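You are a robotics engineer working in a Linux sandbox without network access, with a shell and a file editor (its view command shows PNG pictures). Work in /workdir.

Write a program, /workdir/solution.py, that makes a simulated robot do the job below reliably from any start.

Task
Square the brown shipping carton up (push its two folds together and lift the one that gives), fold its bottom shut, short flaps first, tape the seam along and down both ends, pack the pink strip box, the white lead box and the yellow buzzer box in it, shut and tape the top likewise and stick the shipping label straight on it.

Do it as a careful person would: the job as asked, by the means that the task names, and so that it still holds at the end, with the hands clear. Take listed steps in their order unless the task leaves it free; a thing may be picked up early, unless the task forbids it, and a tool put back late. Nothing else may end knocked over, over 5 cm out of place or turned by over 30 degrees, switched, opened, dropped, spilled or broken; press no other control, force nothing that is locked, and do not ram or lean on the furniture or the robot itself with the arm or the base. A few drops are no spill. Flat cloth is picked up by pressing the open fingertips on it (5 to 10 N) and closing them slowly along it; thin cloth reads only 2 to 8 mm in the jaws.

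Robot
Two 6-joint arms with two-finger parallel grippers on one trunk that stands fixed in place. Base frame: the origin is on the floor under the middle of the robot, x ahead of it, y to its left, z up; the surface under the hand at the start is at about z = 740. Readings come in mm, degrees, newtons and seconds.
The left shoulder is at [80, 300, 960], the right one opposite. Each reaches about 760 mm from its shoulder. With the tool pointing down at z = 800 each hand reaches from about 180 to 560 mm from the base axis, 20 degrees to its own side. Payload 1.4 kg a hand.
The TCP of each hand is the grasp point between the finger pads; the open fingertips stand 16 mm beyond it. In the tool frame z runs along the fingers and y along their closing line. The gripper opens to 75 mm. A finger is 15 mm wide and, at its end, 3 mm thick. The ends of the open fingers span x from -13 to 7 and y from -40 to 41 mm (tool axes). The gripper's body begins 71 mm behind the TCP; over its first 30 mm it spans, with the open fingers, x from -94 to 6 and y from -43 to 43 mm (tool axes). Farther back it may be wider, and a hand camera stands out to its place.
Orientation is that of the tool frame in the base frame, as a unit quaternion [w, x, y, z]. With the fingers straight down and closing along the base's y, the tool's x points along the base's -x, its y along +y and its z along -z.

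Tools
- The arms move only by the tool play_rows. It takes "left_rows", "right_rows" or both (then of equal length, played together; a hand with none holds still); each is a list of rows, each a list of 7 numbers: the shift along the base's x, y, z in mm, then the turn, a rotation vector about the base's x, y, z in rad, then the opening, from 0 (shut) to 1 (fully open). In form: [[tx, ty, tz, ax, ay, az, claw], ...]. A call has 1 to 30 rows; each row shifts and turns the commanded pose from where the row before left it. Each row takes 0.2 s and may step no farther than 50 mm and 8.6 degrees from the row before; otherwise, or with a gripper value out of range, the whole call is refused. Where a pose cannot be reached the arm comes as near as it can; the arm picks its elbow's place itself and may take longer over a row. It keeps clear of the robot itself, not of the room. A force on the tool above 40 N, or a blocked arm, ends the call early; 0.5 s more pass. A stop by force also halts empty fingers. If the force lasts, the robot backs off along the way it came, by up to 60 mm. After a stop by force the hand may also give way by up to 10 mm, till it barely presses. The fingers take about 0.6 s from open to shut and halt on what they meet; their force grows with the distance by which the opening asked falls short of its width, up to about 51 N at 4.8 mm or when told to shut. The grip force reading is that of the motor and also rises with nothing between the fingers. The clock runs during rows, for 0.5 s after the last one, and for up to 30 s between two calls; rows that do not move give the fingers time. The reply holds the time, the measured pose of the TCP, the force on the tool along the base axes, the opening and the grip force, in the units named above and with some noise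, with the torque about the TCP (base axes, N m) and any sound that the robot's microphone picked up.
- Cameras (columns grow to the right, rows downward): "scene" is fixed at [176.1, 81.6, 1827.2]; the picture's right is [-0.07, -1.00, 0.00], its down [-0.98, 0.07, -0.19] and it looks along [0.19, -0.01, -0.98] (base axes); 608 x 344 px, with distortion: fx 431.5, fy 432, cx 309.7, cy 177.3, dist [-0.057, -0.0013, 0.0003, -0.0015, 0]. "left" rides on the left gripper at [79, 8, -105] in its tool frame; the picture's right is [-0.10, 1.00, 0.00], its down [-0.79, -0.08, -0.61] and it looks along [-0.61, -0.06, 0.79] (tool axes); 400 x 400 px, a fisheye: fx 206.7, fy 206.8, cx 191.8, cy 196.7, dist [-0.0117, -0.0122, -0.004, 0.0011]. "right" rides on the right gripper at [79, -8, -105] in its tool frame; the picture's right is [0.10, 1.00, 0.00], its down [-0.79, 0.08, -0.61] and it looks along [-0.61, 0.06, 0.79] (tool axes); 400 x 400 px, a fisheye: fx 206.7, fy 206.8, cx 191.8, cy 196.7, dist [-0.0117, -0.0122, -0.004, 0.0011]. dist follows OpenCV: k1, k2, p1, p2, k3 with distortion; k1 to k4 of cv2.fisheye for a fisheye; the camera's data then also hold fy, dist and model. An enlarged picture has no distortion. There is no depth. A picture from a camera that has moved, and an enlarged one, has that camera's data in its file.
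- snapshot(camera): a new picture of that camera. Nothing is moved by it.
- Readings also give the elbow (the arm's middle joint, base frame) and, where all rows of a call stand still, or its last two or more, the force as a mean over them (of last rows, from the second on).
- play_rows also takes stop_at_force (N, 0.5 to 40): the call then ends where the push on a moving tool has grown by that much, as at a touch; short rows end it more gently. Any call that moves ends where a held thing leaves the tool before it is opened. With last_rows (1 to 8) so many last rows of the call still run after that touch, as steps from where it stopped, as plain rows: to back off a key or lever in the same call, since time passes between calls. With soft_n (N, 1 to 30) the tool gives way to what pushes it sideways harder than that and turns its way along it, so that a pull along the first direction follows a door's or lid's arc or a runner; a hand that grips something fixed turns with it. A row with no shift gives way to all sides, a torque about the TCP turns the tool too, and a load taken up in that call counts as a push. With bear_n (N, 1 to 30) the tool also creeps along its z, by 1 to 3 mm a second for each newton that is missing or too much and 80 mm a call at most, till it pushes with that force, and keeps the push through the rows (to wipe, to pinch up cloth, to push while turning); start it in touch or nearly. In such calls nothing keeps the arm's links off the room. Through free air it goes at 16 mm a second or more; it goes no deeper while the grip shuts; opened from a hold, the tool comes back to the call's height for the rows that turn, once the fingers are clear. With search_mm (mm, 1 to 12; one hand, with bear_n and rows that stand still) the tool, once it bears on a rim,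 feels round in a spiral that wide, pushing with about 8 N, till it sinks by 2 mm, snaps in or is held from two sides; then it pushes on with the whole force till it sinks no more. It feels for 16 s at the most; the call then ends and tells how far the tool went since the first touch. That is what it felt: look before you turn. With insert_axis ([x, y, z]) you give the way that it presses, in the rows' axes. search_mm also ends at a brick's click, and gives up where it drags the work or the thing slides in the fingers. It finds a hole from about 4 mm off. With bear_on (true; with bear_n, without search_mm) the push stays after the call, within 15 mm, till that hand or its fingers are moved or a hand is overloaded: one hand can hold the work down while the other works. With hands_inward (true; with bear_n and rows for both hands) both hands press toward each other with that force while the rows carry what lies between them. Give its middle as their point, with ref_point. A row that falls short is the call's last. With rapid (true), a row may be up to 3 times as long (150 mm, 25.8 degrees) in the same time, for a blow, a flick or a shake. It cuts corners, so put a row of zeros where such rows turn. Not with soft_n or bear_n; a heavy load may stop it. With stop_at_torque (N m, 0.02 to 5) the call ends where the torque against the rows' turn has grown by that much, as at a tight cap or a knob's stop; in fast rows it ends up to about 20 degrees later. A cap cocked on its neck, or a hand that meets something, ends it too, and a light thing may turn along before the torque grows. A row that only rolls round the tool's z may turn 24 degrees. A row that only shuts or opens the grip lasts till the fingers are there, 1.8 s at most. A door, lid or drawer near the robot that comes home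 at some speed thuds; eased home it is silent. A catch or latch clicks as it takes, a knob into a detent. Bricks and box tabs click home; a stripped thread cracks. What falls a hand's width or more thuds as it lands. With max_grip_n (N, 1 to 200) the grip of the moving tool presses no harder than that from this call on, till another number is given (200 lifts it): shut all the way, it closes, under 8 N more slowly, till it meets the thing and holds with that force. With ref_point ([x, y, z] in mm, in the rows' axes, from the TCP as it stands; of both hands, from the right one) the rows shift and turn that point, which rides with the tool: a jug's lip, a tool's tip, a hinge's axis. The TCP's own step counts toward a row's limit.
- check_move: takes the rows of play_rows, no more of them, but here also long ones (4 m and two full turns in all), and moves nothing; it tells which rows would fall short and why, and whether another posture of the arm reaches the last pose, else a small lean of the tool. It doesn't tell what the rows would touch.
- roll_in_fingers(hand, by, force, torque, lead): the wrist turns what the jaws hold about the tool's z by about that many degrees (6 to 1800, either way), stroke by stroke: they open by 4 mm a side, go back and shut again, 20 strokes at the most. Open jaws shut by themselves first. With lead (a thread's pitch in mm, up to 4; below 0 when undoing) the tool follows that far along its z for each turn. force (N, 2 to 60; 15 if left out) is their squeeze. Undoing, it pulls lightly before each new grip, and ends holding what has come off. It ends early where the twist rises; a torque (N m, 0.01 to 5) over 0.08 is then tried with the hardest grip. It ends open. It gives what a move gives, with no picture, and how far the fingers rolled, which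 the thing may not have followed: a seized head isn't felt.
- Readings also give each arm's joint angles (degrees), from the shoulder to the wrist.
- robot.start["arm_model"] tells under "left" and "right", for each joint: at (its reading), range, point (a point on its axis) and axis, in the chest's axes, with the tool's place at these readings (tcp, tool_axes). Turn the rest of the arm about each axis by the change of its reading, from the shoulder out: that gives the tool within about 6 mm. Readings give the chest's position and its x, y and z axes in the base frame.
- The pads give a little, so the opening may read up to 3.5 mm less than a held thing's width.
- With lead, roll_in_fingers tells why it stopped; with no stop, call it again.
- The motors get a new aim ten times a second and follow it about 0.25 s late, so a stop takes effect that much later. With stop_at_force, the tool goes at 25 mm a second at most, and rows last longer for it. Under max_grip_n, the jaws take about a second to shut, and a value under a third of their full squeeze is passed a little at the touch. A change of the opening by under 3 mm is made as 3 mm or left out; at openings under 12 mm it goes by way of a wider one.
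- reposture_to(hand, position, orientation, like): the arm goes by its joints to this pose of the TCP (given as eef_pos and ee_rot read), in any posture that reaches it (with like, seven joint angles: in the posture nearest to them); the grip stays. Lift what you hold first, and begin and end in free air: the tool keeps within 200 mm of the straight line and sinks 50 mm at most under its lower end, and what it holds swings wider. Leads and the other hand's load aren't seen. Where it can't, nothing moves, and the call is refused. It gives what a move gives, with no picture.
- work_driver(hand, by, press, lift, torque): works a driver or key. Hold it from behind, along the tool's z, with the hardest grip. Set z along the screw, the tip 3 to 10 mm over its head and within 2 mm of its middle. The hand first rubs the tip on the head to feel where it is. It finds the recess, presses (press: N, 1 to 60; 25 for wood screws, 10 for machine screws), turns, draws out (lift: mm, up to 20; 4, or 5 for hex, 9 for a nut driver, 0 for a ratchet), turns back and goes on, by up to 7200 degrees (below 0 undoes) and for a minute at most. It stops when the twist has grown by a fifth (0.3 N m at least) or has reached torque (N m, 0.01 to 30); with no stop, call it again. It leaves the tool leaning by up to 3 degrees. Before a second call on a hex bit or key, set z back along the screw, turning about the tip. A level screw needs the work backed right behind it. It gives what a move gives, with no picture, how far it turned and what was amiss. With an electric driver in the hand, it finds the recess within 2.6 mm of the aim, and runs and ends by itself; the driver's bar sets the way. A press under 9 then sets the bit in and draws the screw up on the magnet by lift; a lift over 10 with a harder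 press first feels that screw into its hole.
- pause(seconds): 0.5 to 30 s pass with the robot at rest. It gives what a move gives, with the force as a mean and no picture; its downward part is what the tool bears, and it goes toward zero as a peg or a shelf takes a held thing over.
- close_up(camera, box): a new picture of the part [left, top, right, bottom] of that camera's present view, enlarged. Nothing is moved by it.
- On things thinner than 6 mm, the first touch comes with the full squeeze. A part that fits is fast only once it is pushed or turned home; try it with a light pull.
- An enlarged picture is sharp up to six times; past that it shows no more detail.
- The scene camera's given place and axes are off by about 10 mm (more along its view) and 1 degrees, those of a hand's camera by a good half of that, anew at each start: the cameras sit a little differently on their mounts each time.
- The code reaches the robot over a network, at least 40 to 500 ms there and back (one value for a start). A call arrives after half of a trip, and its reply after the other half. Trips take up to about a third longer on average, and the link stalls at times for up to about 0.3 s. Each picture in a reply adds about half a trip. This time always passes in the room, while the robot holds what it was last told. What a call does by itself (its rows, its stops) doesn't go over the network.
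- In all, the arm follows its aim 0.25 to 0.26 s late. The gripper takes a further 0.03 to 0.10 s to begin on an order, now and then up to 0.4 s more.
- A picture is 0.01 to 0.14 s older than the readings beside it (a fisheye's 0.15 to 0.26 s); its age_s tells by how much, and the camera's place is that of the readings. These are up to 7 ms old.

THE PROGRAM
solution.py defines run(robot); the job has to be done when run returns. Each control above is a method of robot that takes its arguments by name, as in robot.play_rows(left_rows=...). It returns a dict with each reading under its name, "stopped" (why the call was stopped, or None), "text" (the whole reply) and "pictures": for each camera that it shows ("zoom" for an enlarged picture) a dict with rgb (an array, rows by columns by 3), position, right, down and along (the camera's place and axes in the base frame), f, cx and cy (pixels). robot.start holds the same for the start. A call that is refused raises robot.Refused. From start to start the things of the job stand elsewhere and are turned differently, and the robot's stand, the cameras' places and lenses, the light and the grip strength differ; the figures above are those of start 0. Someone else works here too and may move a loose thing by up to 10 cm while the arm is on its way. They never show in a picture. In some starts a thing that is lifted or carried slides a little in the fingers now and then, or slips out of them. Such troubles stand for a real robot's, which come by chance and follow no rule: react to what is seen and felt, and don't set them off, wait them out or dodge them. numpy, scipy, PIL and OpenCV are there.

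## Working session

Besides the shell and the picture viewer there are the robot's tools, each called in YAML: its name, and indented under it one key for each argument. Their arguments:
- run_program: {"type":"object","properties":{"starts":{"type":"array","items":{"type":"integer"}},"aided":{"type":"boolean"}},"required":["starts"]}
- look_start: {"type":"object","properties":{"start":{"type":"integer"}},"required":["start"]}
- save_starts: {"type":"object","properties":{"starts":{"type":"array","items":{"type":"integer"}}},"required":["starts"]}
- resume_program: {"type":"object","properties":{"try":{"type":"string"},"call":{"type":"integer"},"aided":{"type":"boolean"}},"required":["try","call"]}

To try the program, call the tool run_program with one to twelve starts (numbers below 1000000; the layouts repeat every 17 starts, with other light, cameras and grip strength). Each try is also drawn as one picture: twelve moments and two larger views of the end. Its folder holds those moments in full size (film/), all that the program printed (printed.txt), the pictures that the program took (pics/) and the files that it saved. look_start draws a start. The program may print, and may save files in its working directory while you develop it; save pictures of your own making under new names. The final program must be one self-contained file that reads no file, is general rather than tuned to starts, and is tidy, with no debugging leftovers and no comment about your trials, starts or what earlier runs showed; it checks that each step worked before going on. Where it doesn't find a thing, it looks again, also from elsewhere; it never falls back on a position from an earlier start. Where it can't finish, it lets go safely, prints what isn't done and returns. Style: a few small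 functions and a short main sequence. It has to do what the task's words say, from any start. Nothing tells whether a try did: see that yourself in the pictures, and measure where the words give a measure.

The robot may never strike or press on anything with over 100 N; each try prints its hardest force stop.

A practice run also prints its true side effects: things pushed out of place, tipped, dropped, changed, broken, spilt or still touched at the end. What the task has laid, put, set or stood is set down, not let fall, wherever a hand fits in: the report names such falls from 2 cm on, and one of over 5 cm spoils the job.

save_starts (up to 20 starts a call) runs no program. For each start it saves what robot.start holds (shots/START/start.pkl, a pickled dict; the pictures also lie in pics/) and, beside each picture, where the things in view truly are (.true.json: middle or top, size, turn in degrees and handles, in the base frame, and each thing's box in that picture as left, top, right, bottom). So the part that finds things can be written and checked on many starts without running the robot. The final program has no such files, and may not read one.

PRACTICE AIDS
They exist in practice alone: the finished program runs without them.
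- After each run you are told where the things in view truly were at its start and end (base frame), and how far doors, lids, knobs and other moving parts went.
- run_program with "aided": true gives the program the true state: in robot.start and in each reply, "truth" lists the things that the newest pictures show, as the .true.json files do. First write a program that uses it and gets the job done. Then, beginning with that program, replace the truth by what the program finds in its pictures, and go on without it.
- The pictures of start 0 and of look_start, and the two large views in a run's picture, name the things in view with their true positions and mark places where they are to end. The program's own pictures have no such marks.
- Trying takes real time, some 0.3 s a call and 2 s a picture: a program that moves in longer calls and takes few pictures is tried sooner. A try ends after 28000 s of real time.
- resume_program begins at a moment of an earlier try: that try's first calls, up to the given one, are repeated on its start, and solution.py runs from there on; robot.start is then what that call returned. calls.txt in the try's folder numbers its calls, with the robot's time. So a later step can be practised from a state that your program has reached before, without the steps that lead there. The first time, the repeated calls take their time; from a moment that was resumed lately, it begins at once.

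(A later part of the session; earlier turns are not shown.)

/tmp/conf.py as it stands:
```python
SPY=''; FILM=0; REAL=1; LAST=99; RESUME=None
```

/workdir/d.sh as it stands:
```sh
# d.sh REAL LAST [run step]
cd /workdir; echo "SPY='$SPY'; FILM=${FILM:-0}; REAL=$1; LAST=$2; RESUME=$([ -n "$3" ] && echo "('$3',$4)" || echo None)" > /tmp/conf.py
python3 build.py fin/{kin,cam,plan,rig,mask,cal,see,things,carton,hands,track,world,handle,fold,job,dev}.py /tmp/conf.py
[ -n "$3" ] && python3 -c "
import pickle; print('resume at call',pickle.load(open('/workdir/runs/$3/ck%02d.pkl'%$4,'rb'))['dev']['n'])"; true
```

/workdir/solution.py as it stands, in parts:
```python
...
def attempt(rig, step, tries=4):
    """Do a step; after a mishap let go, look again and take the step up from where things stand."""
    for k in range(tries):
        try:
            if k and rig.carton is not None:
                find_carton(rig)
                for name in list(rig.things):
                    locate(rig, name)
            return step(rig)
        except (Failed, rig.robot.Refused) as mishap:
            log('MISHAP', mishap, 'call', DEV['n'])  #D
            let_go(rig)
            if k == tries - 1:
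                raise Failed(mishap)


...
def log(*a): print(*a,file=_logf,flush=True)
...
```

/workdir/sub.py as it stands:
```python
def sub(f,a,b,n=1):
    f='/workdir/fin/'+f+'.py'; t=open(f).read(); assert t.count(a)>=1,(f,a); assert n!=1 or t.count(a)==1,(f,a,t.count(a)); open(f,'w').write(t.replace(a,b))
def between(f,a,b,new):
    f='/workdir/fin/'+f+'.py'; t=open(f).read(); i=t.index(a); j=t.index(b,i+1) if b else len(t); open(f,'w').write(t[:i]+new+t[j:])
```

```bash
cd /workdir && grep -A6 "def turning_grip" fin_126/handle.py; cat fin/see.py fin/things.py
```

```text
def turning_grip(rig, *places):
    """The grip by which the gun is best moved between these places."""
    grips = {tilt: tool((-58, -17, -6), slanted(0, tilt), x=-X, point=NONE) for tilt in range(25, 51, 5)}
    return grips[choose(grips, lambda tilt: 0.1 * tilt, lambda tilt: min(rig.arms['right'].comfort(shifted(G @ grips[tilt], z * Z)) for G in places for z in (0, 80)))[0]]


def shift_gun(rig, goal, grip):
from mask import *

HUES = {'green': (-52, -33), 'card': (19, -35), 'grey': (-2, -8), 'pink': (36, -2), 'yellow': (14, -105), 'red': (90, -17), 'tape': (42, -75)}
CUBE_RIM = np.array([p for p in itertools.product((-1, -0.33, 0.33, 1), repeat=3) if (np.abs(p) == 1).sum() > 1])


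def colours(view):
    """For each known colour, how likely each pixel shows it; the table's green sets the white balance."""
    if not hasattr(view, 'colours'):
        logs = 100 * np.log(cv2.GaussianBlur(view.rgb.astype(np.float32), (0, 0), 0.6) + 2)
        hue = logs[..., ::2] - logs[..., 1:2]
        green = hue[np.linalg.norm(hue - HUES['green'], axis=2) < 25]
        if len(green) > 2000:
            hue -= (np.median(green, 0) - HUES['green']).clip(-12, 12)
        like = np.array([np.exp(-((hue - np.float32(h)) ** 2).sum(2).clip(0, 9000) / 250) for h in HUES.values()])
        view.colours, view.free = dict(zip(HUES, like / like.sum(0))), open_part(view).astype(np.float32)
        view.colours['lemon'] = ((-hue[..., 1] - 1.3 * np.abs(hue[..., 0]) - 18) / 25).clip(0, 1)
        view.colours['rose'] = ((hue[..., 0] + 0.8 * (hue[..., 1] + 8).clip(None, 0) - 6) / 20).clip(0, 1)
        view.colours['white'] = view.colours['grey'] * ((logs[..., 1] - (np.median(logs[..., 1][view.free > 0]) + 15)) / 20).clip(0, 1)
    return view.colours


def evidence(view, weights):
    """A picture that speaks for (above 0) or against a thing, from weights of colours."""
    return sum(w * colours(view)[name] for name, w in weights.items()) * view.free


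def scale_at(view, points):
    """Pixels to a millimetre at these places."""
    return view.f[0] / np.linalg.norm(points - view.T[:3, 3], axis=-1)


def trust(view, points):
    return 0.25 if view.camera == 'scene' else np.minimum(1.0, scale_at(view, points) / 0.8) ** 3


def overhead(views, weights, grid):
    """The mean evidence of the views on a level grid; 0 where none of them sees it."""
    total, share = 0, 0.01
    for view in views:
        weight = trust(view, grid) * units(view.T[:3, 3] - grid)[..., 2].clip(0) ** 2
        total = total + weight * resample(view, evidence(view, weights), grid)
        share = share + weight * resample(view, view.free, grid)
    return (total / share).astype(np.float32)


def best_place(grid, layers, yaws):
    """The pose on a grid where patterns (functions of the thing's x and y) fit their pictures best, and the score."""
    step, best = np.linalg.norm(grid[0, 1] - grid[0, 0]), (-np.inf, None)
    for yaw in yaws:
        score = 0
        for picture, pattern, reach in layers:
            spots = lattice(np.eye(4), [step * np.ceil(reach / step)] * 2, step) @ turn(Z, yaw)
            score = score + cv2.filter2D(picture, -1, pattern(spots[..., 0], spots[..., 1]).astype(np.float32), borderType=cv2.BORDER_CONSTANT)
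        peak = np.unravel_index(score.argmax(), score.shape)
        best = max(best, (score[peak], pose(grid[peak], turn(Z, yaw))), key=lambda b: b[0])
    return best[1], best[0]


def oblong(size, rim=0.0, at=(0, 0)):
    """Pattern that takes the mean within an oblong, less the mean of a rim round it."""
    def pattern(x, y):
        out = np.maximum(np.abs(x - at[0]) - size[0] / 2, np.abs(y - at[1]) - size[1] / 2)
        inside, around = out < 0, (out >= 0) & (out < rim)
        return inside / inside.sum() - around / max(1, around.sum())
    return pattern


def block(size, at=(0, 0, 0)):
    """Points along the edges of a block."""
    return CUBE_RIM * size / 2 + at


def tiles(size, counts):
    """A block cut into smaller ones, whose edges stay nearly straight in a fisheye."""
    return np.array([(CUBE / 2 + np.r_[k] + 0.5) * size / counts - size / 2 for k in np.ndindex(*counts)])


def silhouette(view, parts):
    """The window of the picture that holds these convex parts, and their mask in it."""
    px = view.project(parts)
    seen = np.isfinite(px).all(-1)
    if seen.sum() < 3:
        return np.s_[:0, :0], np.zeros((0, 0), np.uint8)
    size = view.rgb.shape[1::-1]
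    low, high = px[seen].min(0).clip(0, size).astype(int), (px[seen].max(0) + 2).clip(0, size).astype(int)
    mask = np.zeros((high - low)[::-1], np.uint8)
    for part, ok in zip(px, seen) if mask.size else ():
        if ok.sum() > 2:
            cv2.fillConvexPoly(mask, cv2.convexHull(((part[ok] - low).clip(-2000, 2000) * 16).astype(np.int32)), 1, shift=4)
    return np.s_[low[1]:high[1], low[0]:high[0]], mask


def outline_score(views, weights, near, others):
    """A function that tells how much evidence (in square mm) the silhouette of convex parts covers, besides that of other things."""
    proofs = [(view, evidence(view, weights) * (1 - painted(view, others)) * np.float32(trust(view, near) / scale_at(view, near) ** 2)) for view in views]

    def score(parts):
        shapes = [silhouette(view, parts) for view, _ in proofs]
        return sum(float((proof[window] * mask).sum()) for (_, proof), (window, mask) in zip(proofs, shapes))
    return score


def climb(score, steps, rounds=2):
    """The changes, from zero, at which a score is greatest."""
    x = np.zeros(len(steps))
    for k in range(rounds):
        simplex = np.vstack([x, x + np.eye(len(x)) * (-0.4) ** k])
        x = minimize(lambda x: -score(x * steps), x, method='Nelder-Mead', options={'initial_simplex': simplex, 'xatol': 0.03, 'fatol': np.inf, 'maxfev': 60 * len(x)}).x
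    return x * steps


def slid(T, x):
    """A pose shifted by x[0], x[1] and turned by x[2] on the table."""
    return pose(T[:3, 3] + (x[0], x[1], 0), turn(Z, x[2]) @ T[:3, :3])


def best_views(views, point, count=6):
    def worth(view):
        colours(view)
        return trust(view, point) * resample(view, view.free, lattice(pose(point), (50, 50), 25)).mean() ** 2 * unit(view.T[:3, 3] - point)[2]
    return [view for view in sorted(views, key=worth, reverse=True)[:count] if worth(view) > 0]


def fit_outline(views, T, parts, weights, steps=(10, 10, 6), others=()):
    """Slide and turn a thing of convex parts a little, till its silhouette fits the pictures; a fourth step also frees its height."""
    def moved(x):
        return shifted(slid(T, x), x[3:].sum() * Z)
    score = outline_score(best_views(views, T[:3, 3]), weights, T[:3, 3], others)
    return moved(climb(lambda x: score(apply(moved(x), parts)) - 3 * x[3:] @ x[3:] - 50 * max(0, np.hypot(*x[:2]) - 20) ** 2, vec(*steps)))
from see import *

BOXES = {'yellow': vec(80, 54, 34), 'pink': vec(115, 52, 36), 'white': vec(105, 55, 38)}
LABEL, LABEL_HEIGHT = vec(114, 76, 0), 75
FLAT = vec(374, 255, 10)
SOLID = {'grey': 1, 'pink': 1, 'lemon': 1, 'green': -1, 'card': -0.4}
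BOX_LABEL = {'grey': 1.5, 'lemon': -2, 'pink': -2, 'tape': -2, 'red': -2}
BOX_HUES = {'pink': {'rose': 5, 'lemon': -4, 'red': -5}, 'yellow': {'lemon': 4, 'rose': -4}, 'white': {'white': 1.2, 'rose': -5, 'lemon': -4, 'card': -1}}
CARD = {'card': 1, 'tape': 0.6, 'green': -1, 'grey': -0.5, 'pink': -0.2, 'yellow': -0.5, 'red': -0.5}
ROLL = {'red': 1, 'tape': 1, 'pink': 0.5, 'green': -1, 'grey': -0.6, 'card': -0.3}
RED = {'red': 1, 'pink': 0.3, 'tape': -1, 'green': -1, 'grey': -0.6, 'card': -1, 'yellow': -1}
PAPER = {'white': 2, 'grey': -1, 'green': -1, 'card': -1}
GUN_PARTS = np.array([[(36 + 35 * np.cos(a), 10.5 + 35 * np.sin(a), 24) for a in np.arange(32) * np.pi / 16], block(vec(126, 17.5, 26), (-86, -17, 0))])


def area(height, near, edge, reach=170, step=4.0):
    """A level grid round a pose, or over the whole table, which begins at x = edge."""
    if near is None:
        return lattice(pose((edge + 340, -70, TABLE + height)), (380, 720), step)
    return lattice(pose((*near[:2, 3], TABLE + height)), (reach, reach), step)


def find_table(views):
    """The x of the table's near edge and the y of its left edge."""
    grid = lattice(pose((450, 0, TABLE)), (450, 950), 5)
    green = cv2.morphologyEx((overhead(views, {'green': 1}, grid) > 0.5).astype(np.uint8), cv2.MORPH_OPEN, np.ones((7, 7)))
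    spots = grid[green > 0]
    return np.percentile(spots[np.abs(spots[:, 1]) < 300, 0], 0.5), np.percentile(spots[spots[:, 0] < 550, 1], 99.5)


def find_leaflet(marks):
    """The block behind the leaflet's printed face."""
    spots = marks[(marks[:, 2] > TABLE + 90) & (marks[:, 2] < TABLE + 290) & (marks[:, 0] > 480)]
    for most in (60, 25, 10, 5):
        plane = np.linalg.lstsq(np.c_[spots[:, 1:] - (0, TABLE), np.ones(len(spots))], spots[:, 0], rcond=None)[0]
        spots = spots[np.abs(np.c_[spots[:, 1:] - (0, TABLE), np.ones(len(spots))] @ plane - spots[:, 0]) < most]
    y = np.percentile(spots[:, 1], (1, 99)).mean()
    foot = pose((plane[2] + plane[0] * y, y, TABLE), turn(Z, -np.degrees(np.arctan(plane[0]))) @ turn(Y, np.degrees(np.arctan(plane[1]))))
    return foot @ pose((100, 0, 130)), vec(100, 235, 180)


def find_box(rig, views, near, name):
    size, grid = BOXES[name], area(BOXES[name][2], near, rig.edge)
    taken = np.any([(np.abs(apply(inv(T), grid)) - half < 12).all(-1) for other, (T, half) in rig.blocks.items() if other not in (name, 'carton')], 0)
    layers = [(overhead(views, SOLID, grid), oblong(size, 16), 85), (overhead(views, BOX_HUES[name], grid), oblong(size + 8), 75),
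              (overhead(views, BOX_LABEL, grid), oblong(size - 24), 60), (np.float32(-3 * taken), oblong((9, 9)), 4)]
    T, score = best_place(grid, layers, range(0, 180, 12))
    log('   ', name, 'score %.2f' % score)  #D
    if score > 2.9:
        others = [apply(B, CUBE * BOXES[other] / 2) for other, B in rig.things.items() if other in BOXES.keys() - {name}]
        return fit_outline(views, shifted(T, -size[2] / 2 * Z), [block(size)], {**SOLID, 'grey': 1 if name == 'white' else 0}, others=others)


def find_flat(rig, views, near):
    """The flat carton's middle, with x from its short panel to its printed one."""
    grid = area(FLAT[2], near, rig.edge - 60, 330)
    T, score = best_place(grid, [(overhead(views, CARD, grid), oblong(FLAT, 20), 250)], range(0, 180, 6))
    log('    flat score %.2f' % score)  #D
    if score > 0.8:
        T = fit_outline(views, shifted(T, -FLAT[2] / 2 * Z), tiles(FLAT, (7, 5, 1)), CARD)
        if near is not None:
            return slid(T, (0, 0, 180 * (T[:3, 0] @ near[:3, 0] < 0)))
        ink = 0
        for view in best_views(views, T[:3, 3], 10):
            strip = lattice(shifted(T, 7 * Z), (150, 28), 1.5)
            dark = cv2.morphologyEx(resample(view, view.rgb[..., 1], strip), cv2.MORPH_BLACKHAT, np.ones((9, 9)))
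            seen = cv2.erode(resample(view, view.free * (colours(view)['card'] > 0.3), strip), np.ones((5, 5)))
            ink += seen[:, -60:].mean() * seen[:, :60].mean() * ((dark * seen)[:, -60:].mean() - (dark * seen)[:, :60].mean())
        log('    ink %.1f' % ink)  #D
        return slid(T, (0, 0, 180 * (ink < 0)))


def find_gun(rig, views, near):
    grid = area(45, near, rig.edge - 60, 260)
    layers = [(overhead(views, ROLL, grid), oblong((96, 96), 18, (36, 8)), 130), (overhead(views, {'red': 1}, grid), oblong((120, 28), 0, (-90, -17)), 160)]
    T, score = best_place(grid, layers, range(0, 360, 8))
    log('    gun score %.2f' % score)  #D
    if score > 1.0:
        return fit_outline(views, shifted(T, -16 * Z), GUN_PARTS, RED)


def covered(views, weights, T, size):
    """How much of a level oblong shows these colours."""
    return overhead(views, weights, lattice(T, size[:2] / 2 - 6, 4)).mean()


def tape_contrast(view, F, half):
    """Along a face of the carton, how much more orange its middle is than its sides; nan where it is not seen."""
    colours(view)
    grid = lattice(F, (half, 48), 4)
    seen = resample(view, view.free, grid) * (units(view.T[:3, 3] - grid) @ F[:3, 2] > 0.15)
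    logs = 100 * np.log(resample(view, cv2.GaussianBlur(view.rgb.astype(np.float32), (0, 0), 1), grid) + 2)
    hue = logs[..., 0] - logs[..., 2]
    return np.where(seen.min(0) > 0.9, np.median(hue[9:16], 0) - np.median(np.r_[hue[:4], hue[-4:]], 0), np.nan)


def bare_lengths(views, S):
    """The millimetres without tape down the left end, along the seam and down the right end of the opening S."""
    faces = [(S @ pose((-114, 0, -20), turn(Y, -90)), 14), (S @ pose(3 * Z), 102), (S @ pose((114, 0, -20), turn(Y, 90)), 14)]
    lengths = []
    for F, half in faces:
        contrast = np.abs([tape_contrast(view, F, half) for view in views])
        near = np.isfinite(contrast[[view.camera != 'scene' for view in views]]).any(0)
        lengths.append(4 * (near & ~(contrast > 11).any(0)).sum())
    return lengths


def label_on(views, S):
    """The label's pose in the frame S of the carton's top, or None."""
    grid = lattice(pose(S[:3, 3] + 3 * Z), (190, 190), 3)
    top = (np.abs(apply(inv(S), grid)[..., :2]) < (125, 90)).all(-1)
    T, score = best_place(grid, [(overhead(views, {'white': 1}, grid) * top, oblong(LABEL, 12), 85)], range(0, 180, 3))
    log('    label on top %.2f' % score)  #D
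    return inv(S) @ T if score > 0.3 else None


def find_label(rig, views, near):
    """The label's middle, with x from its free end into the feeder."""
    grid = area(LABEL_HEIGHT, near, rig.edge)
    feeder = overhead(views, {'grey': 2, 'white': -2}, grid)
    T, score = best_place(grid, [(overhead(views, PAPER, grid), oblong(LABEL, 14), 85), (feeder, oblong((118, 118), 0, (25, 0)), 110)], range(0, 360, 8))
    log('    label score %.2f' % score)  #D
    if score > 1.5:
        return fit_outline(views, T, [block(LABEL)], PAPER, (10, 10, 6, 4))


FINDERS = {'flat': find_flat, 'gun': find_gun, 'label': find_label, **{name: partial(find_box, name=name) for name in BOXES}}
```

```bash
cd /workdir && cat fin/cam.py fin/mask.py fin/cal.py fin/carton.py fin/track.py; cat build.py
```

```text
from kin import *


class View:
    """A picture with its lens and its pose T (camera to base frame)."""

    def __init__(self, picture):
        self.rgb = np.ascontiguousarray(picture['rgb'])
        u, _, vt = np.linalg.svd(np.column_stack([picture[k] for k in ('right', 'down', 'along')]))
        self.T = pose(picture['position'], u @ vt)
        self.f = vec(picture['f'], picture.get('fy', picture['f']))
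        self.c = vec(picture['cx'], picture['cy'])
        self.model, self.dist = picture.get('model'), np.asarray(picture.get('dist', []), float)

    def project(self, points, T=None):
        """Pixels of points in the base frame; nan where the lens cannot see them."""
        p = apply(inv(self.T if T is None else T), points)
        side = np.maximum(np.hypot(p[..., 0], p[..., 1]), 1e-9)
        angle, k = np.arctan2(side, p[..., 2]), self.dist
        if self.model == 'fisheye':
            a = angle ** 2
            r = angle * (1 + a * (k[0] + a * (k[1] + a * (k[2] + a * k[3]))))
            xy = p[..., :2] * np.where(angle < 1.25, r / side, np.nan)[..., None]
        else:
            xy = p[..., :2] / np.where(angle < 1.05, p[..., 2], np.nan)[..., None]
            if len(k):
                x, y = xy[..., 0], xy[..., 1]
                a = x * x + y * y
                g = 1 + a * (k[0] + a * (k[1] + a * k[4]))
                xy = np.stack([x * g + 2 * k[2] * x * y + k[3] * (a + 2 * x * x),
                               y * g + 2 * k[3] * x * y + k[2] * (a + 2 * y * y)], -1)
        return xy * self.f + self.c

    def rays(self, pixels):
        """Unit directions in the base frame through these pixels."""
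        px = np.asarray(pixels, float).reshape(-1, 1, 2)
        K = np.array([[self.f[0], 0, self.c[0]], [0, self.f[1], self.c[1]], [0, 0, 1]])
        undo = cv2.fisheye.undistortPoints if self.model == 'fisheye' else cv2.undistortPoints
        xy = undo(px, K, self.dist if len(self.dist) else np.zeros(5)).reshape(-1, 2)
        d = np.column_stack([xy, np.ones(len(xy))]) @ self.T[:3, :3].T
        return d / np.linalg.norm(d, axis=1, keepdims=True)

    def on_level(self, pixels, z):
        """Where the rays through these pixels meet the height z."""
        d = self.rays(pixels)
        return self.T[:3, 3] + d * ((z - self.T[2, 3]) / d[:, 2])[:, None]
from rig import *

FINGER_HULL = np.array([(7, 0, 16), (-13, 0, 16), (7, 4, 16), (-13, 4, 16), (7, 34, -58), (7, 0, -62), (-80, 0, -62), (-80, 34, -58)])
CUBE = np.array([(x, y, z) for x in (-1, 1) for y in (-1, 1) for z in (-1, 1)], float)


def arm_hulls(arm):
    """Corner points of convex pieces that cover an arm and what it holds."""
    T = arm.at()
    points = chain(arm.hand, joints_for(arm.hand, T)[0])[1]
    hand = [(FINGER_HULL + (0, arm.width / 2, 0)) * (1, s, 1) for s in (1, -1)]
    hand += [CUBE * (51, 66, 25) + (-43, 0, -85), CUBE * (36, 36, 48) + (-44, 0, -155)]
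    hand += [sphere[:3] + 0.95 * sphere[3] * CUBE for sphere in arm.held]
    stalk = [CUBE * (50, 9, 9) + (30, 0, -120), CUBE * 16 + (79, 8 * SIDE[arm.hand], -105)]
    links = [np.vstack([a + 30 * CUBE, b + 30 * CUBE]) for a, b in zip(points[1:4], points[2:5])]
    return [apply(T, p) for p in hand], [apply(T, p) for p in stalk] + links


def painted(view, bodies):
    """The mask of convex bodies, each given by its corners."""
    mask = np.zeros(view.rgb.shape[:2], np.uint8)
    for corners in bodies:
        px = view.project(np.vstack([a + (corners - a) * s for a in corners for s in (0, 0.25, 0.5)]))
        px = px[np.isfinite(px).all(1)].clip(-3000, 3000)
        if len(px) > 2:
            cv2.fillConvexPoly(mask, cv2.convexHull(px.round().astype(np.int32)), 1)
    return mask


def open_part(view):
    """The part of a picture that the robot's own arms leave free."""
    hulls = {hand: arm_hulls(arm) for hand, arm in view.arms.items()}
    mask = painted(view, [corners for hand, (near, far) in hulls.items() for corners in near + far * (hand != view.camera)])
    if view.model == 'fisheye':
        rows, columns = np.indices(mask.shape)
        mask[(np.hypot(columns - view.c[0], rows - view.c[1]) > view.f[0]) | (rows > 330)] = 1
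    return 1 - cv2.dilate(mask, np.ones((5, 5), np.uint8))


def resample(view, image, points, outside=0):
    """The values of a picture-sized array at a grid of points in space."""
    px = np.nan_to_num(view.project(points), nan=-9).clip(-9, 9999).astype(np.float32)
    return cv2.remap(image, px[..., 0], px[..., 1], cv2.INTER_LINEAR, borderValue=outside)


def lattice(F, half, step):
    """A grid of points in the x-y plane of the frame F; columns follow x and rows y."""
    xs, ys = (np.arange(-h, h + step / 2, step) for h in half)
    return F[:3, 3] + xs[None, :, None] * F[:3, 0] + ys[:, None, None] * F[:3, 1]
from mask import *

PLANES = [(pose((480, 0, 755), turn(Z, -90)), (660, 330)), (pose((740, 0, 873), turn(Z, -90) @ turn(X, 60)), (520, 280))]
LIKELY_ERROR = np.r_[np.tile([3] * 6 + [4] * 3 + [0.6] * 3, 2), [10] * 3, [1] * 3]


def features(view, F, half, step=1.5):
    """Places and descriptors of printed marks, taken from the picture as laid on a plane."""
    grid = lattice(F, half, step)
    towards = view.T[:3, 3] - grid
    detail = towards @ F[:3, 2] / (towards ** 2).sum(2) * view.f[0]
    usable = cv2.erode(resample(view, open_part(view), grid) * (detail > 0.15).astype(np.uint8), np.ones((11, 11), np.uint8), borderValue=0)
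    grey = resample(view, cv2.cvtColor(view.rgb, cv2.COLOR_RGB2GRAY), grid)
    sift = cv2.SIFT_create(contrastThreshold=0.02, edgeThreshold=6)
    found = {(round(k.pt[0]), round(k.pt[1]), round(k.size)): k for k in sift.detect(grey, usable) if k.size < 12}
    marks = [cv2.KeyPoint(*k.pt, k.size, 0, k.response, k.octave) for k in found.values()]
    if len(marks) < 3:
        return np.zeros((0, 3)), np.zeros((0, 128), np.float32)
    marks, looks = sift.compute(grey, marks)
    places = (np.array([k.pt for k in marks]) - 0.25) * step - half
    return apply(F, np.c_[places, np.zeros(len(places))]), looks


def match_marks(views):
    """For every mark its view and its direction from that camera, and the pairs of marks that look alike."""
    owner, sight, pairs = [], [], []
    for F, half in PLANES:
        seen = []
        for k, view in enumerate(views):
            places, looks = features(view, F, half)
            for first, others, their in seen if len(places) else ():
                unlike = (looks ** 2).sum(1)[:, None] + (their ** 2).sum(1) - 2 * looks @ their.T
                unlike += 1e6 * (cdist(places, others) > 200)
                best, two = unlike.argmin(1), np.partition(unlike, 1, axis=1)
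                good = (two[:, 0] < 0.45 * two[:, 1]) & (two[:, 0] < 200 ** 2) & (unlike.argmin(0)[best] == np.arange(len(best)))
                pairs.append(np.c_[len(owner) + np.flatnonzero(good), first + best[good]])
            if len(places):
                seen.append((len(owner), places, looks))
                owner += [k] * len(places)
                sight.append(units(apply(inv(view.T), places)))
    return np.array(owner), np.vstack(sight), np.vstack(pairs)


def set_errors(rig, views, errors):
    """Give the arms and cameras these errors; returns the poses of the views."""
    for hand, own in zip(SIDE, (errors[:12], errors[12:24])):
        for arm in [rig.arms[hand]] + [view.arms[hand] for view in views]:
            arm.offset, arm.mount = own[:6], nudge(own[6:])
    place = pose(rig.robot.start['pictures']['scene']['position'])
    rig.scene_shift = place @ nudge(errors[24:]) @ inv(place)
    for view in views:
        rig.correct(view)
    return np.array([view.T for view in views])


def refine(misses, x, likely, scale, rounds=2):
    """Robust least squares; likely holds the usual sizes of the unknowns."""
    for _ in range(rounds):
        now = misses(x)
        slope = np.column_stack([(misses(x + 1e-3 * e) - now) / 1e-3 for e in np.eye(len(x))])
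        weighted = slope.T * (0.2 / (scale ** 2 + now ** 2))
        x = x - np.linalg.solve(weighted @ slope + np.diag(likely ** -2.0), weighted @ now + x / likely ** 2)
    return x


def meet(origins, rays, group, weight):
    """The points where groups of rays meet, and each ray's miss in pixels and its length."""
    across = (np.eye(3) - rays[:, :, None] * rays[:, None]) * weight[:, None, None]
    add = coo_matrix((np.ones(len(group)), (group, np.arange(len(group))))).tocsr()
    points = np.linalg.solve((add @ across.reshape(-1, 9)).reshape(-1, 3, 3) + 1e-12 * np.eye(3), (add @ (across @ origins[..., None])[..., 0])[..., None])[..., 0]
    reach = points[group] - origins
    return points, 207 * (units(reach) - rays), np.linalg.norm(reach, axis=1)


def calibrate(rig, views):
    """Find the errors of the joints and cameras from marks seen in several views; returns the marks' places."""
    owner, sight, pairs = match_marks(views)
    scene = np.array([view.camera == 'scene' for view in views])[owner]
    pairs = pairs[~scene[pairs].all(1)]

    def rays(errors, *marks):
        T = set_errors(rig, views, errors)
        return [(T[owner[k], :3, 3], (T[owner[k], :3, :3] @ sight[k, :, None])[..., 0]) for k in marks]

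    def pair_misses(errors, pairs):
        (p, a), (q, b) = rays(errors, *pairs.T)
        m, n = np.cross(units(q - p), a), np.cross(units(q - p), b)
        return 207 * (m * b).sum(1) / np.sqrt((m * m).sum(1) + (n * n).sum(1) + 1e-4)
    errors = np.zeros(len(LIKELY_ERROR))
    for scale in (8, 3, 1):
        errors = refine(lambda e: pair_misses(e, pairs[::1 + len(pairs) // 6000]), errors, LIKELY_ERROR, scale)
    for limit in (2.0, 1.2):
        links = pairs[np.abs(pair_misses(errors, pairs)) < limit]
        group = connected_components(coo_matrix((np.ones(len(links)), links.T), shape=(len(owner),) * 2), directed=False)[1]
        marks, weight, keep = np.arange(len(owner)), np.full(len(owner), 1e-5), np.ones(len(owner), bool)
        for most in (30, 8, 4, 2 * limit, 2 * limit):
            keep &= np.bincount(group, keep)[group] >= 3
            marks, weight, group = marks[keep], weight[keep], np.unique(group[keep], return_inverse=True)[1]
            for _ in range(2):
                points, miss, length = meet(*rays(errors, marks)[0], group, weight)
                miss = np.linalg.norm(miss, axis=1)
                weight = np.minimum(length, 500) ** -2 / (1 + (3 * miss / most) ** 2)
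            keep = (miss < most) & (length < np.where(scene[marks], 2500, 900))
        errors = refine(lambda e: meet(*rays(e, marks)[0], group, weight)[1].ravel(), errors, LIKELY_ERROR, 0.6)
    points, miss, _ = meet(*rays(errors, marks)[0], group, weight)
    log('cal', len(owner), len(pairs), len(marks), 'scene', scene[marks].sum(), 'rms %.2f' % np.sqrt((miss ** 2).sum(1).mean()), np.bincount(owner[marks]))  #D
    log('cal', np.array2string(errors, precision=2, max_line_width=2000))  #D
    return points[np.bincount(group) >= 4]
from things import *

FLAPS = ('near', 'far', 'left', 'right')
FLAT_OPENING = pose((-2, -50.5, 0), turn(X, 90))


class Carton:
    """The carton as seen from the opening S that is being worked on: the angle of its walls, of each flap, and of the flaps at the other end."""

    def __init__(self, S, **angles):
        self.S, self.angles = S, {'walls': 90.0, 'other': 0.0, **dict.fromkeys(FLAPS, 0.0), **angles}

    def lies(self):
        return abs(self.S[2, 2]) < 0.5

    def slant(self):
        """From the middle of the opening to the middle of the far wall."""
        return turn(Z, self.angles['walls']) @ (75, 0, 0) + 2 * Y

    def changed(self, x=0, y=0, yaw=0, **angles):
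        """The carton slid on the table and with other angles; the near wall stays in place as the walls turn."""
        new = Carton(self.S, **{**self.angles, **angles})
        new.S = slid(self.S, (x, y, yaw)) @ pose(new.slant() - self.slant())
        return new

    def panels(self):
        """Walls and flaps, each as its middle and two half edges."""
        across = turn(Z, self.angles['walls']) @ X
        outward = np.cross(across, Z)
        sides = [(-self.slant(), 110 * X, -Y, 0), (self.slant(), 110 * X, Y, 0), (-110 * X - 2 * outward, 73 * across, -outward, 4), (110 * X + 2 * outward, 73 * across, outward, 4)]
        panels = []
        for name, (middle, half, out, sunk) in zip(FLAPS, sides):
            panels.append((middle - 50.5 * Z, half * 1.02, (50.5 - sunk) * Z))
            for angle, end in ((self.angles[name], 1), (self.angles['other'], -1)):
                flap = 38.5 * (np.cos(np.radians(angle)) * end * Z - np.sin(np.radians(angle)) * out)
                panels.append((middle + (end * (50.5 - sunk) - 50.5) * Z + flap, half, flap))
        panels = np.array(panels) @ self.S[:3, :3].T
        panels[:, 0] += self.S[:3, 3]
        return panels

    def corners(self):
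        panels = self.panels()
        return panels[:, :1] + vec((1, 1), (1, -1), (-1, -1), (-1, 1)) @ panels[:, 1:]

    def block(self):
        points = apply(inv(self.S), self.corners().reshape(-1, 3))
        return self.S @ pose((points.max(0) + points.min(0)) / 2), np.ptp(points, axis=0) / 2 + 2

    def turned_over(self):
        """The same carton, shut at this end, as seen from its other opening."""
        return Carton(self.S @ pose((0, 0, -101), turn(X, 180)), walls=180 - self.angles['walls'], other=90.0)


def flat_carton(middle):
    """The flat carton whose outline has this middle."""
    return Carton(pose((*middle[:2, 3], TABLE + 6.6), middle[:3, :3]) @ FLAT_OPENING, walls=2)


def flat_middle(carton):
    """The middle of a lying carton's outline once it is pressed flat."""
    return carton.changed(walls=2).S @ inv(FLAT_OPENING)


def under(carton):
    """The frame on the table under the middle of a lying carton's lower wall."""
    return carton.S @ pose(-carton.slant() - (0, 2, 50.5), turn(X, -90))


def far_wall_frame(carton):
    """The opening as it will be when the walls are square and the far wall has stayed in place."""
    return carton.S @ pose(carton.slant() - 77 * Y)


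def by_far_wall(S, **angles):
    """The carton whose far wall stands as that of a square carton at S does."""
    return Carton(S @ pose(77 * Y - Carton(S, **angles).slant()), **angles)
from carton import *

EDGE_SPOTS = np.array([np.roll((1, side, along), 0) if k == 0 else (1, along, side) for k in (0, 1) for side in (-1, 1) for along in np.linspace(-0.86, 0.86, 7)], float)
EDGE_OUT = np.where(np.abs(EDGE_SPOTS) == 1, EDGE_SPOTS, 0) * (0, 1, 1)
EDGE_RUN = np.abs(EDGE_OUT[:, [0, 2, 1]])
CARTON = {'card': 1, 'tape': 0.8, 'green': -1, 'grey': -0.8, 'pink': -0.3, 'yellow': -0.3, 'red': -0.3}
TICKS = np.linspace(-1, 1, 41)
NAMES = ('x', 'y', 'yaw', 'walls', *FLAPS)


def depths(panels, eye, points):
    """How far behind each point its line of sight passes through each panel; inf where it misses."""
    normals = units(np.cross(panels[:, 1], panels[:, 2]))
    local = np.linalg.inv(np.stack([panels[:, 1], panels[:, 2], normals], 1))
    start, ways = (eye - panels[:, :1]) @ local, units(points - eye) @ local
    far = -start[..., 2] / (ways[..., 2] + 1e-9)
    hit = (np.abs(start + far[..., None] * ways).max(-1) < 1) & (far > 0)
    return np.where(hit, far - np.linalg.norm(points - eye, axis=1), np.inf)


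def edge_profiles(view, carton, reach):
    """For the edge spots that a view shows: their numbers, their directions across the edge, and how well the picture fits each shift that way."""
    panels, eye = carton.panels(), view.T[:3, 3]
    points, runs, outs = ((table @ panels).reshape(-1, 3) for table in (EDGE_SPOTS, EDGE_RUN, EDGE_OUT))
    normals = units(np.cross(runs, outs))
    across = units(np.cross(runs, points - eye))
    across *= np.sign((across * outs).sum(1))[:, None]
    points = points + 2 * np.abs((normals * across).sum(1))[:, None] * across
    beyond = depths(panels, eye, points + 3.5 * across)
    parallel = np.abs(normals[::len(EDGE_SPOTS)] @ normals.T) > 0.94
    px = view.project(points + np.array([0 * across, across, units(runs)]))
    shown = np.flatnonzero((beyond.min(0) > -12) & ~(parallel & (beyond < 25)).any(0) & (depths(panels, eye, points - 2.5 * across).min(0) > -25)
                           & np.isfinite(px).all((0, 2)) & (resample(view, view.free, points[None])[0] > 0.5))
    if not len(shown):
        return shown, across[shown], np.zeros((0, len(TICKS))), np.zeros(0), np.zeros(0)
    spot, step, run = (a[shown, None, None] for a in (px[0], px[1] - px[0], px[2] - px[0]))
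    scale = np.linalg.norm(step, axis=-1, keepdims=True)
    lines = spot + reach * TICKS[:, None] * step + vec(-2.5, 0, 2.5)[:, None, None] * run
    half = np.maximum(max(1.0, reach / 20), 1.0 / scale) * step
    inner, outer = (cv2.remap(view.layers, (lines + s * half).reshape(len(shown), -1, 2).astype(np.float32), None, cv2.INTER_LINEAR).reshape(len(shown), 3, -1, 4) for s in (-1, 1))
    free = np.minimum(inner[..., 3], outer[..., 3]).min(1) > 0.99
    change = ((inner - outer)[..., :2].mean(1) ** 2).sum(-1)
    edge = change / (change + 100) * free
    card = (inner + outer)[..., 2].mean(1) / 2
    outline = np.isinf(beyond.min(0))[shown]
    behind = np.exp(-np.abs(TICKS[:, None] - TICKS) * 3) * (TICKS[:, None] > TICKS + 0.06) / 5
    weight = np.sqrt(np.linalg.norm(runs[shown], axis=1) / 60) * (0.8 if view.camera == 'scene' else np.minimum(1, scale.ravel() / 0.9))
    inside, outside = (free - card) @ behind.T, card @ behind
    fit = edge - 0.4 * free - 0.25 * inside - 0.1 * outline[:, None] * outside
    return shown, across[shown], fit * weight[:, None], weight, outline


def varied(carton, change):
    return carton.changed(*change[:3], **{name: carton.angles[name] + c for name, c in zip(NAMES[3:], change[3:])})


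def strayed(carton, guess):
    """The change that leads from the guess to the carton."""
    turns = {name: carton.angles[name] for name in NAMES[3:]}
    S = guess.changed(**turns).S
    yaw = azimuth_of(turn(Z, -azimuth_of(S[:3, 0])) @ carton.S[:3, 0])
    return np.r_[(carton.S - S)[:2, 3], yaw, [turns[name] - guess.angles[name] for name in turns]]


def snug(views, carton, reach, guess, spread):
    """Shift the carton's edges by up to reach so that they fit the pictures best; also gives the fit."""
    spots = [(EDGE_SPOTS @ varied(carton, change).panels()).reshape(-1, 3) for change in np.eye(9, 8)]
    found = [edge_profiles(view, carton, reach) for view in views]
    shown, across, fits, weights, outline = (np.concatenate(part) for part in zip(*found))
    slopes = ((np.array(spots[:-1]) - spots[-1])[:, shown] * across).sum(2)
    fits = np.pad(gaussian_filter1d(fits, max(2, 1.2 * 20 / reach), axis=1, mode='nearest'), ((0, 0), (1, 1)), 'minimum')
    rows, off = np.arange(len(shown)), strayed(carton, guess)

    def score(changes):
        ticks = (changes @ slopes * (20 / reach) + 21.5).clip(0, 42).astype(int)
        return fits[rows, ticks].sum(1) - 1.5 * np.log1p(((off + changes) / spread) ** 2).sum(1)
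    random = np.random.default_rng(0)
    middle, width = np.zeros(8), np.minimum(reach * vec(0.4, 0.4, 0.15, 0.2, 0.3, 0.3, 0.3, 0.3), spread)
    for _ in range(8):
        changes = middle + width * random.normal(size=(250, 8))
        best = changes[np.argsort(-score(changes))[:20]]
        middle, width = best.mean(0), 0.3 * width + 0.7 * best.std(0)
    return varied(carton, middle), score(middle[None])[0], weights[outline > 0].sum()


def prepare(view):
    card = evidence(view, CARTON)
    logs = 100 * np.log(cv2.GaussianBlur(view.rgb.astype(np.float32), (0, 0), 0.7) + 8)
    view.layers = np.dstack([logs.mean(2), 1.5 * (logs[..., 0] - logs[..., 1]), card, view.free]).astype(np.float32)


def track(views, guess, loose):
    """The carton near a guess that fits the pictures best, with the angles that are loose; and how well it fits."""
    for view in views:
        prepare(view)
    spread = vec(12, 12, 4, *(25 if name in loose else 3 for name in NAMES[3:]))

    def best_of(cartons, *reaches):
        for reach in reaches:
            fits = sorted((snug(views, carton, reach, guess, spread) for carton in cartons), key=lambda fit: -fit[1])
            cartons = [fit[0] for fit in fits[:max(2, len(fits) // 4)]]
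        return fits[0]

    def unfolded(best):
        for name in loose:
            tried = best_of([best[0].changed(**{name: angle}) for angle in range(2, 104, 12)], 14)[0]
            best = best_of([best[0], tried, tried], 8)
        return best
    best = unfolded(best_of([guess, best_of([guess], 32)[0]], 14, 8))
    for yaw, enough in ((0, 0.2), (22, 0.1), (-22, 0.1)):
        if best[1] < enough * best[2]:
            starts = [guess, guess.changed(**best[0].angles)][:1 + bool(loose)]
            wide = [start.changed(x, y, yaw) for x, y in itertools.product(range(-90, 91, 36), repeat=2) for start in starts]
            best = max(best, unfolded(best_of(wide, 36, 22, 14, 8)), key=lambda fit: fit[1])
    return Carton(best[0].S, **{**guess.angles, **{name: best[0].angles[name] for name in loose}}), best[1] / max(best[2], 1)
import sys,re
out=''
for f in sys.argv[1:]:
    t=open(f).read()
    t=re.sub(r'^from [a-z]+ import \*\n','',t,flags=re.M)
    out+=t+'\n\n'
open('/workdir/solution.py','w').write(out)
compile(out,'solution.py','exec')
import ast,collections
names=[]
for n in ast.parse(out).body:
    if isinstance(n,(ast.FunctionDef,ast.ClassDef)): names.append(n.name)
    if isinstance(n,ast.Assign): names+=[x.id for t in n.targets for x in ast.walk(t) if isinstance(x,ast.Name)]
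d=[k for k,c in collections.Counter(names).items() if c>1 and k!='run']
if d: print('DUPLICATE NAMES',d)
```

```bash
cd /workdir && python3 - <<'E'
from sub import *
sub('job',"        except (Failed, rig.robot.Refused) as mishap:\n            log('MISHAP', mishap, 'call', DEV['n'])  #D\n","        except (Failed, ValueError, IndexError, rig.robot.Refused) as mishap:\n            log('MISHAP', mishap, 'call', DEV['n'], '' if isinstance(mishap, Failed) else 'CRASH ' + traceback.format_exc()[-700:])  #D\n")
E
bash d.sh 1 99; rm -rf fin_127; cp -r fin fin_127; python3 -m pyflakes solution.py 2>/dev/null | head
```

```text
(no output)
```

run_program:
  starts: [69,70,71,72,73,75,77,80,81,82,83,84]
  aided: true

```text
start 69: the program ran to its end; ended at 1821 s after 1162 calls; force stops 0; side effects: none; picture: runs/127_start69/film.png
truly, at the start (base frame, mm): brown shipping carton middle [414.0, 28.0, 742.0], turned -85.0 degrees; pink strip box middle [407.0, 228.0, 758.0], turned -69.0 degrees; brown shipping carton inside top [370.0, 24.0, 818.0], turned -85.0 degrees; white lead box middle [398.0, 392.0, 759.0], turned -108.0 degrees; yellow buzzer box middle [522.0, 283.0, 757.0], turned -89.0 degrees; shipping label middle [536.0, -283.0, 815.0], turned -85.0 degrees; brown shipping carton left wall middle [412.0, 63.0, 748.0], turned to 2.0 degrees (shut 90.0, open 0.0); brown shipping carton left bottom flap middle [327.0, 56.0, 748.0], turned to 0.0 degrees (shut 90.0, open 0.0); brown shipping carton back bottom flap middle [338.0, -129.0, 751.0], turned to 0.0 degrees (shut 90.0, open 0.0); brown shipping carton front bottom flap middle [326.0, 21.0, 742.0], turned to 0.0 degrees (shut 90.0, open 0.0); brown shipping carton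 left top flap middle [496.0, 69.0, 748.0], turned to 0.0 degrees (shut 90.0, open 0.0); brown shipping carton back wall middle [426.0, -122.0, 751.0], turned to 178.0 degrees (shut 90.0, open 0.0); brown shipping carton front top flap middle [503.0, 35.0, 742.0], turned to 0.0 degrees (shut 90.0, open 0.0); brown shipping carton back top flap middle [515.0, -115.0, 751.0], turned to 0.0 degrees (shut 90.0, open 0.0); label feeder middle [562.0, -281.0, 777.0], turned -85.0 degrees
truly, at the end (base frame, mm): brown shipping carton middle [454.0, 20.0, 792.0], turned -32.0 degrees; shipping label middle [536.0, -283.0, 815.0], turned -85.0 degrees; brown shipping carton back top flap middle [399.0, -81.0, 843.0], turned to 90.0 degrees (shut 90.0, open 0.0); brown shipping carton back wall middle [378.0, -114.0, 792.0], turned to 92.5 degrees (shut 90.0, open 0.0); brown shipping carton right top flap middle [478.0, -87.0, 839.0], turned to 90.0 degrees (shut 90.0, open 0.0); label feeder middle [562.0, -281.0, 777.0], turned -85.0 degrees; brown shipping carton left top flap middle [355.0, -7.0, 839.0], turned to 90.0 degrees (shut 90.0, open 0.0); red tape gun middle [540.0, -518.0, 769.0], turned 35.0 degrees; brown shipping carton right wall middle [511.0, -106.0, 792.0], turned to 87.5 degrees (shut 90.0, open 0.0); brown shipping carton front top flap middle [434.0, -13.0, 843.0], turned to 90.3 degrees (shut 90.0, open 0.0); brown shipping carton left wall middle [321.0, 12.0, 792.0], turned to 87.5 degrees (shut 90.0, open 0.0)
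truly, parts that move: brown shipping carton left wall turns from 90 (shut) to 0 (open) degrees: 2 at the start, 2 to 118.8 on the way, 87.5 at the end; brown shipping carton left bottom flap turns from 90 (shut) to 0 (open) degrees: 0 at the start, 0 to 121.9 on the way, 89.7 at the end; brown shipping carton back bottom flap turns from 90 (shut) to 0 (open) degrees: 0 at the start, -4.2 to 90.3 on the way, 90 at the end; brown shipping carton front bottom flap turns from 90 (shut) to 0 (open) degrees: 0 at the start, -1.8 to 90.3 on the way, 90 at the end; brown shipping carton left top flap turns from 90 (shut) to 0 (open) degrees: 0 at the start, -2.7 to 125.6 on the way, 90 at the end; brown shipping carton back wall turns from 90 (shut) to 0 (open) degrees: 178 at the start, 61.2 to 178 on the way, 92.5 at the end; brown shipping carton front top flap turns from 90 (shut) to 0 (open) degrees: 0 at the start, -7.4 to 90.3 on the way, 90.3 at the end; brown shipping carton back top flap turns from 90 (shut) to 0 (open) degrees: 0 at the start, -2.2 to 90.3 on the way, 90 at the end

start 70: the program ran to its end; ended at 1302 s after 1063 calls; force stops 0; side effects: none; picture: runs/127_start70/film.png
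truly, at the start (base frame, mm): pink strip box middle [428.0, 278.0, 758.0], turned 28.0 degrees; brown shipping carton inside top [414.0, -21.0, 818.0], turned -72.0 degrees; white lead box middle [602.0, 291.0, 759.0], turned 30.0 degrees; yellow buzzer box middle [696.0, 48.0, 757.0], turned 9.0 degrees; shipping label middle [652.0, -299.0, 815.0], turned -115.0 degrees; brown shipping carton back bottom flap middle [418.0, -178.0, 751.0], turned to 0.0 degrees (shut 90.0, open 0.0); brown shipping carton front bottom flap middle [372.0, -35.0, 742.0], turned to 0.0 degrees (shut 90.0, open 0.0); brown shipping carton back wall middle [502.0, -150.0, 751.0], turned to 178.0 degrees (shut 90.0, open 0.0); brown shipping carton left bottom flap middle [365.0, 0.0, 748.0], turned to 0.0 degrees (shut 90.0, open 0.0); brown shipping carton left wall middle [446.0, 26.0, 748.0], turned to 2.0 degrees (shut 90.0, open 0.0); brown shipping carton back top flap middle [587.0, -123.0, 751.0], turned to 0.0 degrees (shut 90.0, open 0.0); brown shipping carton front top flap middle [541.0, 19.0, 742.0], turned to 0.0 degrees (shut 90.0, open 0.0); brown shipping carton left top flap middle [527.0, 52.0, 748.0], turned to 0.0 degrees (shut 90.0, open 0.0); label feeder middle [675.0, -310.0, 777.0], turned -115.0 degrees
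truly, at the end (base frame, mm): brown shipping carton middle [502.0, 6.0, 792.0], turned -89.0 degrees; shipping label middle [391.0, 6.0, 845.0], turned -2.0 degrees; brown shipping carton left top flap middle [425.0, 74.0, 839.0], turned to 89.8 degrees (shut 90.0, open 0.0); brown shipping carton left wall middle [422.0, 113.0, 792.0], turned to 87.4 degrees (shut 90.0, open 0.0); brown shipping carton right top flap middle [426.0, -73.0, 839.0], turned to 89.8 degrees (shut 90.0, open 0.0); brown shipping carton right wall middle [428.0, -111.0, 792.0], turned to 87.4 degrees (shut 90.0, open 0.0); brown shipping carton back top flap middle [387.0, -3.0, 843.0], turned to 90.1 degrees (shut 90.0, open 0.0); brown shipping carton front top flap middle [464.0, 5.0, 843.0], turned to 90.1 degrees (shut 90.0, open 0.0); brown shipping carton back wall middle [349.0, -4.0, 792.0], turned to 92.6 degrees (shut 90.0, open 0.0)
truly, parts that move: brown shipping carton back bottom flap turns from 90 (shut) to 0 (open) degrees: 0 at the start, -6.8 to 90.3 on the way, 90 at the end; brown shipping carton front bottom flap turns from 90 (shut) to 0 (open) degrees: 0 at the start, -2.1 to 90.3 on the way, 90 at the end; brown shipping carton back wall turns from 90 (shut) to 0 (open) degrees: 178 at the start, 62.5 to 178 on the way, 92.6 at the end; brown shipping carton left bottom flap turns from 90 (shut) to 0 (open) degrees: 0 at the start, 0 to 123.2 on the way, 89.7 at the end; brown shipping carton left wall turns from 90 (shut) to 0 (open) degrees: 2 at the start, 2 to 117.5 on the way, 87.4 at the end; brown shipping carton back top flap turns from 90 (shut) to 0 (open) degrees: 0 at the start, -2.9 to 90.3 on the way, 90.1 at the end; brown shipping carton front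 top flap turns from 90 (shut) to 0 (open) degrees: 0 at the start, -6.6 to 90.3 on the way, 90.1 at the end; brown shipping carton left top flap turns from 90 (shut) to 0 (open) degrees: 0 at the start, -0.2 to 126.4 on the way, 89.8 at the end

start 71: the program ran to its end; ended at 1270 s after 1046 calls; force stops 0; side effects: none; picture: runs/127_start71/film.png
truly, at the start (base frame, mm): pink strip box middle [478.0, 205.0, 758.0], turned -170.0 degrees; brown shipping carton inside top [432.0, -14.0, 818.0], turned -68.0 degrees; white lead box middle [465.0, 385.0, 759.0], turned 92.0 degrees; yellow buzzer box middle [602.0, 216.0, 757.0], turned -68.0 degrees; shipping label middle [712.0, -279.0, 815.0], turned -95.0 degrees; brown shipping carton front bottom flap middle [391.0, -31.0, 742.0], turned to 0.0 degrees (shut 90.0, open 0.0); brown shipping carton back bottom flap middle [449.0, -169.0, 751.0], turned to 0.0 degrees (shut 90.0, open 0.0); brown shipping carton left bottom flap middle [381.0, 3.0, 748.0], turned to 0.0 degrees (shut 90.0, open 0.0); brown shipping carton back wall middle [531.0, -135.0, 751.0], turned to 178.0 degrees (shut 90.0, open 0.0); brown shipping carton left wall middle [460.0, 36.0, 748.0], turned to 2.0 degrees (shut 90.0, open 0.0); brown shipping carton front top flap middle [555.0, 37.0, 742.0], turned to 0.0 degrees (shut 90.0, open 0.0); brown shipping carton left top flap middle [538.0, 68.0, 748.0], turned to 0.0 degrees (shut 90.0, open 0.0); brown shipping carton back top flap middle [613.0, -101.0, 751.0], turned to 0.0 degrees (shut 90.0, open 0.0)
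truly, at the end (base frame, mm): brown shipping carton middle [496.0, 35.0, 792.0], turned -84.0 degrees; shipping label middle [390.0, 20.0, 845.0], turned 6.0 degrees; brown shipping carton left top flap middle [414.0, 96.0, 839.0], turned to 89.8 degrees (shut 90.0, open 0.0); brown shipping carton left wall middle [408.0, 134.0, 792.0], turned to 87.5 degrees (shut 90.0, open 0.0); brown shipping carton right top flap middle [427.0, -50.0, 839.0], turned to 89.8 degrees (shut 90.0, open 0.0); brown shipping carton right wall middle [433.0, -88.0, 792.0], turned to 87.5 degrees (shut 90.0, open 0.0); red tape gun middle [551.0, -471.0, 769.0], turned 9.0 degrees; brown shipping carton back top flap middle [382.0, 16.0, 843.0], turned to 90.1 degrees (shut 90.0, open 0.0); brown shipping carton front top flap middle [458.0, 31.0, 843.0], turned to 90.1 degrees (shut 90.0, open 0.0); brown shipping carton back wall middle [345.0, 11.0, 792.0], turned to 92.5 degrees (shut 90.0, open 0.0)
truly, parts that move: brown shipping carton front bottom flap turns from 90 (shut) to 0 (open) degrees: 0 at the start, -3.8 to 90.3 on the way, 90 at the end; brown shipping carton back bottom flap turns from 90 (shut) to 0 (open) degrees: 0 at the start, -7.2 to 90.3 on the way, 90 at the end; brown shipping carton left bottom flap turns from 90 (shut) to 0 (open) degrees: 0 at the start, 0 to 108.8 on the way, 89.7 at the end; brown shipping carton back wall turns from 90 (shut) to 0 (open) degrees: 178 at the start, 61.4 to 178 on the way, 92.5 at the end; brown shipping carton left wall turns from 90 (shut) to 0 (open) degrees: 2 at the start, 2 to 118.6 on the way, 87.5 at the end; brown shipping carton front top flap turns from 90 (shut) to 0 (open) degrees: 0 at the start,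 -7.5 to 90.3 on the way, 90.1 at the end; brown shipping carton left top flap turns from 90 (shut) to 0 (open) degrees: 0 at the start, -0.7 to 125 on the way, 89.8 at the end; brown shipping carton back top flap turns from 90 (shut) to 0 (open) degrees: 0 at the start, -2.1 to 90.3 on the way, 90.1 at the end

start 72: the program ran to its end; ended at 1686 s after 1331 calls; force stops 0; side effects: none; picture: runs/127_start72/film.png
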